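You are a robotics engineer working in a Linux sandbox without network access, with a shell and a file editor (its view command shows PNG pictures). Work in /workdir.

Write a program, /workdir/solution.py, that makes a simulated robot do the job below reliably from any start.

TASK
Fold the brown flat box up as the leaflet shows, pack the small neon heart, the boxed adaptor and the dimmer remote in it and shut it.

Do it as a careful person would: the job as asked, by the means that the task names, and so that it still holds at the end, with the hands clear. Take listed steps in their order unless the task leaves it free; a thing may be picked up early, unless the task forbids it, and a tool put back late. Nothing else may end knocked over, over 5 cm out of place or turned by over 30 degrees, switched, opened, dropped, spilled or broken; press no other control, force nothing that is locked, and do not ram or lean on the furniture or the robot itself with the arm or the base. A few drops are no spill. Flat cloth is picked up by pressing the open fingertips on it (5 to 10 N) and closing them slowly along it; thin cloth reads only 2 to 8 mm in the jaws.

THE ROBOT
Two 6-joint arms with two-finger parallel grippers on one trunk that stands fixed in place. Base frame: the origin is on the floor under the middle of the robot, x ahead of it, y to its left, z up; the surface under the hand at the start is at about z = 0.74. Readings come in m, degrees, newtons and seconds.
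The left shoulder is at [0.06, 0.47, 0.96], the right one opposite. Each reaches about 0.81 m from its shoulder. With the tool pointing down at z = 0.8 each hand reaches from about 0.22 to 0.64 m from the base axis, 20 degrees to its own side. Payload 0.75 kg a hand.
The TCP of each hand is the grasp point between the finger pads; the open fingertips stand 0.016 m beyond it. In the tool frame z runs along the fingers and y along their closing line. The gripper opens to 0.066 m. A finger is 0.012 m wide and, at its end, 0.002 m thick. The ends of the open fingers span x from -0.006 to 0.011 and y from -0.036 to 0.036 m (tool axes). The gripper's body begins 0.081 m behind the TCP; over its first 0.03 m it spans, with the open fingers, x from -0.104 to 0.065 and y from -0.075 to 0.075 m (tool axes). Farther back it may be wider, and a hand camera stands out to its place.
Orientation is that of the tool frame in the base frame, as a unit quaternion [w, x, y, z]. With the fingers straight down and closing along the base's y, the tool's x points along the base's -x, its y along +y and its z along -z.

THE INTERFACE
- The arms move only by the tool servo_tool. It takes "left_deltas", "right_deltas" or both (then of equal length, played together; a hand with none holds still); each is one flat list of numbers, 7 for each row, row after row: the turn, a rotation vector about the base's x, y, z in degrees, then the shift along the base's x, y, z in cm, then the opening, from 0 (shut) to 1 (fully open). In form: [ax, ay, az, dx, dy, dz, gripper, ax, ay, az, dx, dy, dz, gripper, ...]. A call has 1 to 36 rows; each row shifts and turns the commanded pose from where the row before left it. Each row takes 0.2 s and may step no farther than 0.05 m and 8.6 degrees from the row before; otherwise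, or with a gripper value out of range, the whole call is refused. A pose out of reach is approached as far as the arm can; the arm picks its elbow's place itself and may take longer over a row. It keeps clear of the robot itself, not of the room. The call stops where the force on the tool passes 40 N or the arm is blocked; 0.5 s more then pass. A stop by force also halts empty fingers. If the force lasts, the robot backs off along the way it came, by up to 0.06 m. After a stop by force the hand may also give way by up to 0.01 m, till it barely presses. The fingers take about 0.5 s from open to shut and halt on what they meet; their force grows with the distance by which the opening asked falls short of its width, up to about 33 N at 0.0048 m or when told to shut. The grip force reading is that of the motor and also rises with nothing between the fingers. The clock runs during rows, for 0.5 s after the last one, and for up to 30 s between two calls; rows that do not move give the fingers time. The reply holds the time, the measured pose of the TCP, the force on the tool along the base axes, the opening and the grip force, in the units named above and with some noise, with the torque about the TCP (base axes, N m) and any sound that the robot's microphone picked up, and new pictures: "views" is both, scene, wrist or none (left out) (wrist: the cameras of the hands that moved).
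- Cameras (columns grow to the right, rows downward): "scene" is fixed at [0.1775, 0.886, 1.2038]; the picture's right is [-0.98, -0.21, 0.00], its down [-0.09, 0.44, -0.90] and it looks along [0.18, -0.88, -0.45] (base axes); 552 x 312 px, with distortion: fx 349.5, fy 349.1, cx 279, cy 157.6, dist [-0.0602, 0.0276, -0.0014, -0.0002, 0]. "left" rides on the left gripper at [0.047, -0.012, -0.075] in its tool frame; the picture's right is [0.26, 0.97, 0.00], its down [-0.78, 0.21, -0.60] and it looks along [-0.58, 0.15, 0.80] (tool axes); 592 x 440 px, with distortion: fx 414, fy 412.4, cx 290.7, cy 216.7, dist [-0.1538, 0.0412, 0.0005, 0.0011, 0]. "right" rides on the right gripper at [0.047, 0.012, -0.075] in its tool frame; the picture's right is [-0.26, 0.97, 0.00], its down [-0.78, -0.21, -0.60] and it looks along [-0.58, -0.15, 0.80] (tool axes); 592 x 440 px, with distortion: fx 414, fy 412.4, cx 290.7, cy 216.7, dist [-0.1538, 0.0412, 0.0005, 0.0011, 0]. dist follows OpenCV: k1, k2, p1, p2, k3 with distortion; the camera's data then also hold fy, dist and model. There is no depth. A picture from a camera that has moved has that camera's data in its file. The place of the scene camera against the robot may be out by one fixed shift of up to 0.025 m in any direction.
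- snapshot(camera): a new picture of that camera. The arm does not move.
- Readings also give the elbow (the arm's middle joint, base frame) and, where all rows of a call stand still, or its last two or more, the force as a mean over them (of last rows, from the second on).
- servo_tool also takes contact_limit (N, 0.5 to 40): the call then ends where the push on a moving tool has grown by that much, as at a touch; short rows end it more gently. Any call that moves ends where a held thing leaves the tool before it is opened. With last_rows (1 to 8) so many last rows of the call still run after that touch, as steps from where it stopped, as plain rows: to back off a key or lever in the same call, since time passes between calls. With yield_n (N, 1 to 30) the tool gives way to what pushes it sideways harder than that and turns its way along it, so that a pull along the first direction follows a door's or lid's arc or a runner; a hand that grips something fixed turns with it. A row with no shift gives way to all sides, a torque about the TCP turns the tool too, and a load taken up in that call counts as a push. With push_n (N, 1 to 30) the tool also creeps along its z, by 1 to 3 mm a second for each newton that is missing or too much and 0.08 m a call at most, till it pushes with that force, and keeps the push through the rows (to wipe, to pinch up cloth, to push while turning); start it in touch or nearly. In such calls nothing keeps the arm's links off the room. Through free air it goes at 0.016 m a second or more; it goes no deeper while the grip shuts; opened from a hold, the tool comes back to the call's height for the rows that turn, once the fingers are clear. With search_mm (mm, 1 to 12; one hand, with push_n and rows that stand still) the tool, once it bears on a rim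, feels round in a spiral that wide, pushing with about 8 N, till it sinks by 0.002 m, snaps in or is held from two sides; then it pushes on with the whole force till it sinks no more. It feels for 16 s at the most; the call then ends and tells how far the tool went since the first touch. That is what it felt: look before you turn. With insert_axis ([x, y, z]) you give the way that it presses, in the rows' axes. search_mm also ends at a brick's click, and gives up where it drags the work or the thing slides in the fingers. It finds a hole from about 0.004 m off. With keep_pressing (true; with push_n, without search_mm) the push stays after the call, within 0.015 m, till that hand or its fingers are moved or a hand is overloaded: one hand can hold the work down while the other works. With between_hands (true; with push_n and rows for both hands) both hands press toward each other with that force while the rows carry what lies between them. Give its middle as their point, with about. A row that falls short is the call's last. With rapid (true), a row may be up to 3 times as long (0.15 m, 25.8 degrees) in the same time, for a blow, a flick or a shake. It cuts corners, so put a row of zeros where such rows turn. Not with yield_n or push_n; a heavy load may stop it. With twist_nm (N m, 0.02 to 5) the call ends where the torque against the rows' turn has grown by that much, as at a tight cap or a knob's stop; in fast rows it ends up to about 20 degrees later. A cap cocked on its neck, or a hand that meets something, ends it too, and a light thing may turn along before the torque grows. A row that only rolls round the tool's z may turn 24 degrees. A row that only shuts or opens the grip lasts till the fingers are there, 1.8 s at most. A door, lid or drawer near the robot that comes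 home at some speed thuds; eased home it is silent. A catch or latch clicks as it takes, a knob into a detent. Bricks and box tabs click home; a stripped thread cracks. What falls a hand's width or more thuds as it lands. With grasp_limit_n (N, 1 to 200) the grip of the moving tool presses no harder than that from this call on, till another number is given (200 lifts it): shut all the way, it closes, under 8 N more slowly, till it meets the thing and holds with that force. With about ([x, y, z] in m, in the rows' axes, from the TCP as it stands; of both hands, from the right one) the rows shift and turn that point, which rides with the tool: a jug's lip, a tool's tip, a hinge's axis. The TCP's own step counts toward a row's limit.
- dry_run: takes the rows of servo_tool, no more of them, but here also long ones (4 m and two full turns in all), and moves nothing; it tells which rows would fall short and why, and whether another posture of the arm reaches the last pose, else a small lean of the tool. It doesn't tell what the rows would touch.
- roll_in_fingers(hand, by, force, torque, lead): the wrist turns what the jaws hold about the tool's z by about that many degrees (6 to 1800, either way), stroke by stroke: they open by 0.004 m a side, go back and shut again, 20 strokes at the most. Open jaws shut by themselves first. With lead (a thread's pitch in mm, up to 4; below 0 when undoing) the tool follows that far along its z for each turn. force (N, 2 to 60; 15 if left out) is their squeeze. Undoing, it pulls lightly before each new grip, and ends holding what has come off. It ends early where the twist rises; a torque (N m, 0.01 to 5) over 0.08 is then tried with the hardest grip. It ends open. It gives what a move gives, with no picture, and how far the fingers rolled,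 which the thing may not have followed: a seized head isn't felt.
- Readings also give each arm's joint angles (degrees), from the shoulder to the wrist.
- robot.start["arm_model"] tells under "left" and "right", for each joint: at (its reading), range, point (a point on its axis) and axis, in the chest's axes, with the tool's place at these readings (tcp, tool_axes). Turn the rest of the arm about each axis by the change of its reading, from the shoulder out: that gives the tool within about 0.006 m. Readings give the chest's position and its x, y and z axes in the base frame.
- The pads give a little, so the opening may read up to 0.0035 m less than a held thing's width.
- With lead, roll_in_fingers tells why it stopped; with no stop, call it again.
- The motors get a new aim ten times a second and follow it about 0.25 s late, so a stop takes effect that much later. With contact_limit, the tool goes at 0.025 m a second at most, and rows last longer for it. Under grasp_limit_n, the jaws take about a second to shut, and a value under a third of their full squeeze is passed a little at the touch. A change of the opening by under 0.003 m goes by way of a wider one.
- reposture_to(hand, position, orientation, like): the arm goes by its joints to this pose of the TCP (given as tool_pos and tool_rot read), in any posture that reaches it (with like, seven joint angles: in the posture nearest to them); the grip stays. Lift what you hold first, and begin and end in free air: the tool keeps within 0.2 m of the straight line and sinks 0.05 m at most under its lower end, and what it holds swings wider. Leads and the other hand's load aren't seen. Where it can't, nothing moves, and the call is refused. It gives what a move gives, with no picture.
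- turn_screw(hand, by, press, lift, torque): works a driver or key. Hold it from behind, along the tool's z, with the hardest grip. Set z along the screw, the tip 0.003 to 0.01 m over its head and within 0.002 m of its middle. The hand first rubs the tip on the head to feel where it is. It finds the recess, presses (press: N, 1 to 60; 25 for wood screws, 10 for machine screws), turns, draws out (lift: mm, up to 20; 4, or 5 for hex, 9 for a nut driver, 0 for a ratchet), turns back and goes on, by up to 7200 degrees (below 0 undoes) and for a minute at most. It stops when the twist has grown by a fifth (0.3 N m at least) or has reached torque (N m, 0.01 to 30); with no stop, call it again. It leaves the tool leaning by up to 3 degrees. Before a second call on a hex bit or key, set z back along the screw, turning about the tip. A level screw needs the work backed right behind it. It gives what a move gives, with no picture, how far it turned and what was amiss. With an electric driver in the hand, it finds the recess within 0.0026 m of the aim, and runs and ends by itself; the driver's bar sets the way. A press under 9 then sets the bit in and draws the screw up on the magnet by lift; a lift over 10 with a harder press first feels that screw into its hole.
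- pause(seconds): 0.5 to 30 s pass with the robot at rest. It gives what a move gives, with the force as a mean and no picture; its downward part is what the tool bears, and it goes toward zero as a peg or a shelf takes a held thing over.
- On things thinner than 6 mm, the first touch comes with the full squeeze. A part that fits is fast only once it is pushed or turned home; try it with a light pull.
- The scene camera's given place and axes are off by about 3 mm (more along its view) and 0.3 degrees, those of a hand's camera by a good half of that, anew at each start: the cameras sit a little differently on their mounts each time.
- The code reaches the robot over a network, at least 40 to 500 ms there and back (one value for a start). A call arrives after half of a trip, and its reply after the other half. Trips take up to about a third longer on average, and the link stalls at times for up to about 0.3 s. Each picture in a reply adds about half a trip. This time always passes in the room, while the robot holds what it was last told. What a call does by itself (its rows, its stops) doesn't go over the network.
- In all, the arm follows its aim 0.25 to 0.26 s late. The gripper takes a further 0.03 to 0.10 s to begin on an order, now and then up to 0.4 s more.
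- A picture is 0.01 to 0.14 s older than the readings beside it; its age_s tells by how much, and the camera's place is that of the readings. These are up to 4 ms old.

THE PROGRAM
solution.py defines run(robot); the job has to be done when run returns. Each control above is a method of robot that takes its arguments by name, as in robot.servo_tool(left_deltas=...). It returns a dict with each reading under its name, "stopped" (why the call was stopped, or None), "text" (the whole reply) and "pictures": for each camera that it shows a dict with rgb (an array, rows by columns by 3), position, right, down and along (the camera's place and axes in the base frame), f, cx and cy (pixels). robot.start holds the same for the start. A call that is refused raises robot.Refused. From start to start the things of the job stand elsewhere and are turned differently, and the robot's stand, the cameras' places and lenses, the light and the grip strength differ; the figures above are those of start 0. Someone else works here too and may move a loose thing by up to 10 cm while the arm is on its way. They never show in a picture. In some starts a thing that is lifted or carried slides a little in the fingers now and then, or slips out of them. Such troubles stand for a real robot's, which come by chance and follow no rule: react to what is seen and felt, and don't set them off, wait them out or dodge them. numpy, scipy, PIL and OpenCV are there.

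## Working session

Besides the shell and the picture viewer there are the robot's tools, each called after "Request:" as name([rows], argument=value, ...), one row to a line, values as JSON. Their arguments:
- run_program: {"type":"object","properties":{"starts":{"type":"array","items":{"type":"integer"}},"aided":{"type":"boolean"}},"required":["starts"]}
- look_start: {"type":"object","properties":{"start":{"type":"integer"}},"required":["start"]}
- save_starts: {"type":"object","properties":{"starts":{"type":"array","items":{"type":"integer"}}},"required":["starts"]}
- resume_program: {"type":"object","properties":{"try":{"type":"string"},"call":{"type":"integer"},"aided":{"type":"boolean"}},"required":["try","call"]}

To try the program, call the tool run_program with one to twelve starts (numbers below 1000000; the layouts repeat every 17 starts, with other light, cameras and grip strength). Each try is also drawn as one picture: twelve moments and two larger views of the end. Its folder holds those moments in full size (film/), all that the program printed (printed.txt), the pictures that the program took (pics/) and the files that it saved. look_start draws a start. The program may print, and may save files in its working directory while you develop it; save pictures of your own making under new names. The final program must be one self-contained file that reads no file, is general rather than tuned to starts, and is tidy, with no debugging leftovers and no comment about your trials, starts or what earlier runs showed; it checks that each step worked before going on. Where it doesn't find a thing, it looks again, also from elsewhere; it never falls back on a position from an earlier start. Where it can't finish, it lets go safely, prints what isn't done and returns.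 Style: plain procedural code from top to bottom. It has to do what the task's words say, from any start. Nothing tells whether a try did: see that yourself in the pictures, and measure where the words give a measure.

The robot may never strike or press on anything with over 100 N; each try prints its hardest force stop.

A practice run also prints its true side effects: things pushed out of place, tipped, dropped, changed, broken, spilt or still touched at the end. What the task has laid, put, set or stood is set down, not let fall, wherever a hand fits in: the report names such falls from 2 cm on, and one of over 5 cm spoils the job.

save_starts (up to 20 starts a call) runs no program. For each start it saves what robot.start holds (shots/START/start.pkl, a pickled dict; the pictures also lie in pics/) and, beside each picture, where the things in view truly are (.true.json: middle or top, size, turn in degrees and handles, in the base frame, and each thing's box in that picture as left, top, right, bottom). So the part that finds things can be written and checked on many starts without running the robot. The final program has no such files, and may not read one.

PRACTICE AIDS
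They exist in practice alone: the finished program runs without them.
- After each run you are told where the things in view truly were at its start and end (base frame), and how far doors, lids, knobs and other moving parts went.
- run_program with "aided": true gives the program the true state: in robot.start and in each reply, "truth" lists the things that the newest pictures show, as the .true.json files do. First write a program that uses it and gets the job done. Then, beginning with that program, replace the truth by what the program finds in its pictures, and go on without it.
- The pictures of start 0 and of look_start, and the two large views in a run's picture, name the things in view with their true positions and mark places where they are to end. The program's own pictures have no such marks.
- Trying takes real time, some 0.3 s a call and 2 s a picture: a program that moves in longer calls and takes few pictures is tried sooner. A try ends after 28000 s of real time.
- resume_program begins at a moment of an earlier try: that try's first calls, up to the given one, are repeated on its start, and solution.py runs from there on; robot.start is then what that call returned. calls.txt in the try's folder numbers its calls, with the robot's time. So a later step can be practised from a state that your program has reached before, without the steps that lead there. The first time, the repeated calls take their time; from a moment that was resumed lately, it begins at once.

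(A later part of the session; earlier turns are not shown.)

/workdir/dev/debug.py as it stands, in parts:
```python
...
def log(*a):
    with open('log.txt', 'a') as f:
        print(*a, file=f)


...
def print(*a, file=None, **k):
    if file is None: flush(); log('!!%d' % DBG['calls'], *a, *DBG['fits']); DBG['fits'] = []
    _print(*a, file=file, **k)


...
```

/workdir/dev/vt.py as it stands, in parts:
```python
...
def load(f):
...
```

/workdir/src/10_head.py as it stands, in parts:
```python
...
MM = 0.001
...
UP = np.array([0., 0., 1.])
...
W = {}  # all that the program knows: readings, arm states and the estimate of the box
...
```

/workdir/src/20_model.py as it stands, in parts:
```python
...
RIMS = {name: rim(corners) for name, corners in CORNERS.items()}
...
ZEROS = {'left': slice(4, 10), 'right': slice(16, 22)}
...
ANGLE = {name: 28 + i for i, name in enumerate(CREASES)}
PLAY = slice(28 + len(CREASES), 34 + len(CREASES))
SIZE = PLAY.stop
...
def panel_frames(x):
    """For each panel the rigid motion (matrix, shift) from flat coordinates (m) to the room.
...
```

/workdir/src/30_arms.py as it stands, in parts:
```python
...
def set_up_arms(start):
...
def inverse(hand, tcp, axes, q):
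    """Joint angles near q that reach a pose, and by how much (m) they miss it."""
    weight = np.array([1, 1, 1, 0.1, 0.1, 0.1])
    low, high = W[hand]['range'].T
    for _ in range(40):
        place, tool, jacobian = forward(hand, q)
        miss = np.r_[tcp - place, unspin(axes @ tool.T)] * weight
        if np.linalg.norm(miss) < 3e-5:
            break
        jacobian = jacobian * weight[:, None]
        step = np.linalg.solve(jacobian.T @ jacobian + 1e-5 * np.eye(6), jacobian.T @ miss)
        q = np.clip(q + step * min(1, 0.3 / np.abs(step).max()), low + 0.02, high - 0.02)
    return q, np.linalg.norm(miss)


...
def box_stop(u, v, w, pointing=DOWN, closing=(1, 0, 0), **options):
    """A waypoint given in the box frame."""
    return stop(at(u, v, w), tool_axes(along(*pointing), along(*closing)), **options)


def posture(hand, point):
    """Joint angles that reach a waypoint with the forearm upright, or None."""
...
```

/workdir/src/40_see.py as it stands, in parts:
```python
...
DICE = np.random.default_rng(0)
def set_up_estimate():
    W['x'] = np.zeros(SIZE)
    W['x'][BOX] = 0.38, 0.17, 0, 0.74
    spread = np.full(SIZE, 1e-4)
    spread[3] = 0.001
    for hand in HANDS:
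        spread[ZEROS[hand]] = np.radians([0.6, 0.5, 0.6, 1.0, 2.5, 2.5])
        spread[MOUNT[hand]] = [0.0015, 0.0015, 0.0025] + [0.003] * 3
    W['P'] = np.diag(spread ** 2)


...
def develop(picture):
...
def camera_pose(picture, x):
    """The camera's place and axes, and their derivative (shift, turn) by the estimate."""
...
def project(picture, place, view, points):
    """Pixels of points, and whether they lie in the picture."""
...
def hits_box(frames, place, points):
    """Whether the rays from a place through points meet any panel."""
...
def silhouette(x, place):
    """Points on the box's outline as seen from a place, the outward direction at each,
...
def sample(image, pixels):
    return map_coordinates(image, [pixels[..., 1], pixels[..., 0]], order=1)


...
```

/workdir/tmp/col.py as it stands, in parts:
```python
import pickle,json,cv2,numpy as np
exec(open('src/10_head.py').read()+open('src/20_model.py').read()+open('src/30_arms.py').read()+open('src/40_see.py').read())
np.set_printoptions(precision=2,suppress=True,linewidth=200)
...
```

```bash
cd /workdir
python3 - <<'E'
s=open('src/30_arms.py').read()
s=s.replace("""    low, high = W[hand]['range'].T
""","""    low, high = W[hand]['range'].T
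    low = np.maximum(low, LEAST)
""")
s=s.replace("""SAG = ""","""LEAST = np.radians([-180, -180, 22, -180, -180, -180])  # the elbow is kept from stretching fully
SAG = """,1)
open('src/30_arms.py','w').write(s)
s=open('src/40_see.py').read()
s=s.replace("[0.6, 0.5, 0.6, 1.0, 2.5, 2.5]","[1.0, 0.6, 0.8, 2.2, 2.2, 2.2]")
open('src/40_see.py','w').write(s)
E
cat > dev/views.py <<'E'
exec(open('/workdir/dev/vt.py').read())
st=pickle.load(open('/workdir/shots/4/start.pkl','rb')); W.update(reading=st); set_up_estimate(); set_up_arms(st)
def info(hand,view,names,shake):
    point=box_stop(*view); q=posture(hand,point)
    if q is None or np.degrees(q[2])<35 or abs(np.degrees(q[4]))<20 or abs(np.degrees(q[5]))>155 or abs(np.degrees(q[3]))>110 or np.degrees(q[2])>140: return None
    x=W['x']; fr=panel_frames(x); allp=np.vstack([RIMS[n][0][::6]@m.T+s for n,(m,s) in fr.items()])
    body=point['place']+np.array([(0,33,0),(0,-33,0),(0,75,-98),(0,-75,-98),(65,0,-95),(-104,0,-98),(0,0,-98)])@point['axes'].T*MM
    if np.linalg.norm(body[:,None]-allp,axis=2).min()<0.05 or body[:,2].min()<0.81 or body[:,0].min()<0.2 or body[:,0].max()>0.53 or hits_box(fr,body[-1],body[-1:]+UP).any(): return None
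    pic=develop(dict(st['pictures'][hand],hand=hand,q=q,rgb=np.full((440,592,3),180,'u1')))
    place,v,cs=camera_pose(pic,x); pts,aside,slopes=silhouette(x,place); px,seen=project(pic,place,v,pts)
    seen&=sample(cv2.erode(pic['free'],np.ones((25,25)),borderValue=0).astype('f4'),px)>0.9
    d=pts-place; g=place+d*((0.74-place[2])/np.minimum(d[:,2],-1e-3))[:,None]
    seen&=(g[:,0]>0.235)&(g[:,1]<0.45)&(g[:,0]<0.75)&(g[:,1]>-0.25)
    pull=(aside*414/np.linalg.norm(d,axis=1)[:,None])[seen]; pts=pts[seen]
    rows=np.einsum('ni,nij->nj',pull,slopes[seen])-np.c_[pull,np.cross(pts-place,pull)]@cs
    idx=[0,1,2]+[ANGLE[n] for n in names+shake]+list(range(SIZE))[PLAY]+list(range(SIZE))[ZEROS[hand]]
    sd=np.r_[0.012,0.012,0.06,[0.4]*len(names),[0.07]*len(shake),np.radians([0.07]*6),np.radians([0.15]*6)]
    C=np.linalg.inv(np.diag(sd**-2)+rows[:,idx].T@rows[:,idx]/2.5**2); s=np.sqrt(np.diag(C))[:3+len(names)]
    return np.r_[s[:2]*1000,np.degrees(s[2:])],seen.sum(),np.degrees(q)
def best(tag,hand,place,angles,names,shake,region,n=700):
    W['x'][:3]=*place,0; W['x'][28:]=0
    for k,a in angles.items():
        for kk in ([k] if k in ANGLE else [k+'+',k+'-']): W['x'][ANGLE[kk]]=np.radians(a)
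    out=[]
    for _ in range(n):
        p=(DICE.uniform(*region)/10).round()*10; z=(0,0,-1) if DICE.random()<0.25 else (DICE.choice([-.4,0,0,.4]),DICE.choice([.3,.6,1,0])*(1 if hand=='right' else -1),-1)
        y=[(1,0,0),(-1,0,0),(0,1,0),(0,-1,0),(1,1,0),(-1,1,0)][DICE.integers(6)]; view=(*p,z,y); r=info(hand,view,names,shake)
        if r: out.append((np.sum((r[0]/np.r_[1.5,1.5,0.5,[2]*len(names)])**2),view,r))
    out.sort(key=lambda a:a[0]); print(tag,len(out))
    for c,view,r in out[:4]: print('  ',np.array(view[:3]).astype(int),*[np.array(a) for a in view[3:]],'sd',r[0],'n',r[1],'q',r[2].round().astype(int))
A={'side':85}; B={**A,'front ear':86}; C={**B,'front':51,'top':48}; D={'side':89,'front ear':90,'front':90,'top':90,'inner':90}; E={**D,'back ear':86}
F={**E,'back':41,'lid':4}; G_={**F,'wing':86}; H={**G_,'flap':52}; I={**H,'back':90,'lid':49}; J={**I,'lid':90,'flap':89,'wing':90}
P1,P2=(0.36,0.23),(0.35,0.09); S=['side+','side-']
if __name__=='__main__':
    best('S2a','right',P1,C,['front','top','inner'],S,([-120,-260,90],[80,-80,240]))
    best('S2b','right',P2,C,['front','top','inner'],S,([-120,-220,90],[80,-40,240]))
    best('S3','right',P2,D,['front'],[],([-120,-200,90],[80,0,240]))
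    best('S3l','left',P2,E,[],[],([-100,0,100],[80,200,240]))
    best('S4','left',P2,F,['back','lid'],[],([-120,100,150],[100,330,330]))
    best('S5+','left',P2,G_,['back','lid','wing+'],[],([-120,100,150],[100,330,330]))
    best('S5-','left',P2,G_,['back','lid','wing-'],[],([-120,100,150],[100,330,330]))
    best('S6','left',P2,H,['back','lid','flap'],[],([-120,100,150],[100,330,340]))
    best('S6r','right',P2,H,['back'],['lid','flap'],([-120,-200,100],[80,0,280]))
    best('S7','right',P2,I,['lid','flap'],['back'],([-120,-240,80],[80,-60,260]))
    best('S8','right',P2,J,['lid'],['back','flap'],([-120,-240,70],[80,0,260]))
E
time python3 dev/views.py
```

```text
S2a 253
   [ -30 -120  160] [ 0.4  0.3 -1. ] [1 1 0] sd [3.5 2.  0.3 1.2 7.4 8. ] n 83 q [ 69  46  51 -16  62 118]
   [ -80 -100  170] [ 0.   0.6 -1. ] [0 1 0] sd [2.3 1.6 0.3 0.9 8.2 9.2] n 135 q [65 41 59 16 53 59]
   [-50 -90 220] [ 0.  1. -1.] [1 1 0] sd [2.7 1.7 0.3 1.  8.2 9.2] n 127 q [61 36 65 31 42 99]
   [ -70 -100  220] [ 0.  1. -1.] [0 1 0] sd [2.4 1.8 0.4 1.4 8.4 9.5] n 158 q [62 33 70 31 40 45]
S2b 351
   [ -50 -100  150] [ 0  0 -1] [0 1 0] sd [3.3 1.7 0.3 1.  2.6 2.3] n 198 q [62 37 64  0 79 62]
   [ 60 -90 210] [ 0.4  0.3 -1. ] [1 1 0] sd [2.5 1.8 0.3 1.1 3.5 3.1] n 165 q [ 56  29  71 -10  56 104]
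   [-50 -60 170] [ 0  0 -1] [-1  1  0] sd [2.9 3.6 0.4 4.8 5.7 3.3] n 178 q [64 47 42  0 91 19]
   [-30 -80 220] [ 0.4  0.6 -1. ] [1 1 0] sd [1.9 1.5 0.3 0.7 6.7 7.4] n 146 q [ 62  15  94  -6  35 114]
S3 388
   [ -50 -100  130] [ 0  0 -1] [-1  0  0] sd [1.8 1.1 0.3 0.8] n 175 q [ 63  38  66   0  76 -27]
   [-20 -90 120] [ 0.4  0.  -1. ] [-1  0  0] sd [1.8 1.1 0.3 0.9] n 174 q [ 68  37  72 -23  64 -13]
   [-30 -90 120] [ 0  0 -1] [-1  0  0] sd [1.9 1.1 0.3 0.7] n 149 q [ 61  43  59   0  78 -29]
   [ -40 -110  150] [ 0.  0. -1.] [-1  0  0] sd [1.8 1.1 0.3 0.9] n 204 q [ 61  36  65   0  79 -29]
S3l 551
   [-60 180 120] [ 0  0 -1] [1 0 0] sd [1.4 1.3 0.3] n 141 q [ 42   2 125   0  53 -48]
   [-20 150 180] [ 0.4 -0.6 -1. ] [-1  0  0] sd [1.6 1.1 0.3] n 127 q [ 31 -14 139  35  26  99]
   [-30 100 120] [ 0  0 -1] [1 0 0] sd [1.4 1.2 0.3] n 111 q [ 48  14 108   0  58 -42]
   [-90  60 180] [-0.4 -0.  -1. ] [0 1 0] sd [1.5 1.4 0.3] n 172 q [48 18 93 16 84 44]
S4 369
   [-90 240 260] [-0.4 -0.  -1. ] [1 1 0] sd [1.7 1.6 0.3 0.8 1. ] n 217 q [ 27  -6 109  10  97 -17]
   [-70 280 250] [ 0. -0. -1.] [1 1 0] sd [1.7 1.7 0.3 1.  1.1] n 187 q [ 25 -20 121   0  80 -20]
   [-20 280 250] [ 0.4 -0.3 -1. ] [1 0 0] sd [1.6 1.8 0.3 1.  1.1] n 183 q [ 14 -29 132  13  54 -79]
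   [-80 300 270] [ 0.  -0.3 -1. ] [1 1 0] sd [1.8 1.7 0.3 0.9 1. ] n 216 q [  6 -27 124  17  82 -43]
S5+ 375
   [ 50 190 270] [ 0.4 -0.  -1. ] [ 0 -1  0] sd [1.6 1.8 0.2 1.2 1.6 0.6] n 179 q [  37   -7  108  -15   62 -138]
   [-70 220 270] [-0.4 -0.3 -1. ] [0 1 0] sd [1.8 1.5 0.3 1.2 1.4 1.2] n 195 q [ 19  -6 108  22  94  20]
   [-20 230 300] [ 0.4 -1.  -1. ] [-1  1  0] sd [2.  1.4 0.3 1.2 1.5 1.2] n 161 q [  0 -26 129  49  65  37]
   [-40 250 260] [ 0  0 -1] [1 1 0] sd [1.9 1.5 0.3 1.2 1.5 1.3] n 170 q [ 28 -13 112   0  81 -17]
S5- 340
   [-70 300 240] [-0.4 -0.6 -1. ] [1 1 0] sd [2.  1.5 0.3 1.1 1.3 1.2] n 215 q [ -4  -8 120  27  92 -57]
   [-70 100 300] [-0.4 -0.  -1. ] [0 1 0] sd [1.7 1.7 0.3 1.5 2.1 0.6] n 229 q [ 43  11  80  15 105  44]
   [-60 180 260] [ 0. -0. -1.] [1 0 0] sd [1.7 1.9 0.3 1.5 2.2 0.9] n 228 q [ 42  -9 108   0  81 -48]
   [-30 240 290] [ 0.  -0.3 -1. ] [1 0 0] sd [2.  1.6 0.3 1.4 1.9 1.6] n 226 q [ 18 -16 111  16  80 -75]
S6 321
   [-60 110 280] [ 0.4 -1.  -1. ] [-1  1  0] sd [1.7 1.2 0.3 1.2 1.6 1.5] n 232 q [ 34 -25 133  41  38  63]
   [-50 240 250] [ 0  0 -1] [1 1 0] sd [1.7 1.5 0.3 1.2 1.6 0.9] n 201 q [ 31 -13 115   0  79 -15]
   [-80 270 260] [ 0. -1. -1.] [0 1 0] sd [1.9 1.6 0.3 1.1 1.4 1. ] n 264 q [-11 -23 133  44  83 -23]
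   [-70 310 220] [ 0.  -0.3 -1. ] [1 1 0] sd [1.8 1.5 0.3 1.4 1.8 1. ] n 179 q [  3 -23 131  17  72 -49]
S6r 371
   [-80 -60 160] [ 0.  1. -1.] [1 1 0] sd [1.9 1.2 0.3 2. ] n 132 q [ 58  20 105  58  26  66]
   [ -50 -110  150] [ 0  0 -1] [-1  0  0] sd [1.9 1.4 0.3 1.9] n 140 q [ 62  35  67   0  78 -28]
   [-50 -80 170] [ 0.  0. -1.] [-1  0  0] sd [1.9 1.4 0.3 1.8] n 131 q [ 64  41  53   0  86 -26]
   [-70 -20 200] [ 0.   0.6 -1. ] [0 1 0] sd [1.9 1.3 0.3 1.9] n 123 q [62 28 76 18 50 54]
S7 323
   [ -60 -130  200] [ 0.   0.3 -1. ] [-1  1  0] sd [1.9 1.3 0.4 0.8 1.2] n 188 q [58 18 87 10 61  8]
   [ -10 -120  220] [ 0.4  0.  -1. ] [-1  0  0] sd [1.9 1.4 0.3 0.9 1.9] n 184 q [ 66  27  70 -21  74 -20]
   [ -50 -170  180] [-0.4  0.3 -1. ] [-1  1  0] sd [2.  1.3 0.4 1.6 1.8] n 156 q [46 25 84 27 77 -5]
   [ -50 -170  210] [ 0.4  0.6 -1. ] [-1  1  0] sd [1.8 1.6 0.5 1.4 1.5] n 138 q [ 59   1 115  -3  29  14]
S8 364
   [ -20 -120  100] [ 0.  1. -1.] [-1  1  0] sd [ 3.2  1.7  0.5 11.8] n 114 q [ 47  25 109  73  31 -69]
   [-60   0 110] [ 0.  1. -1.] [-1  0  0] sd [ 2.   4.2  0.6 15.8] n 58 q [ 61  35  89  54  25 -73]
   [-40 -50 140] [ 0.   0.3 -1. ] [-1  1  0] sd [ 1.9  1.3  0.4 16.9] n 117 q [61 37 68  9 61 11]
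   [-40 -20 190] [ 0.   0.6 -1. ] [-1  1  0] sd [ 3.1  4.5  0.4 15.5] n 87 q [60 32 71 19 52  1]
real	2m27.338s
user	2m19.646s
sys	0m7.413s
```

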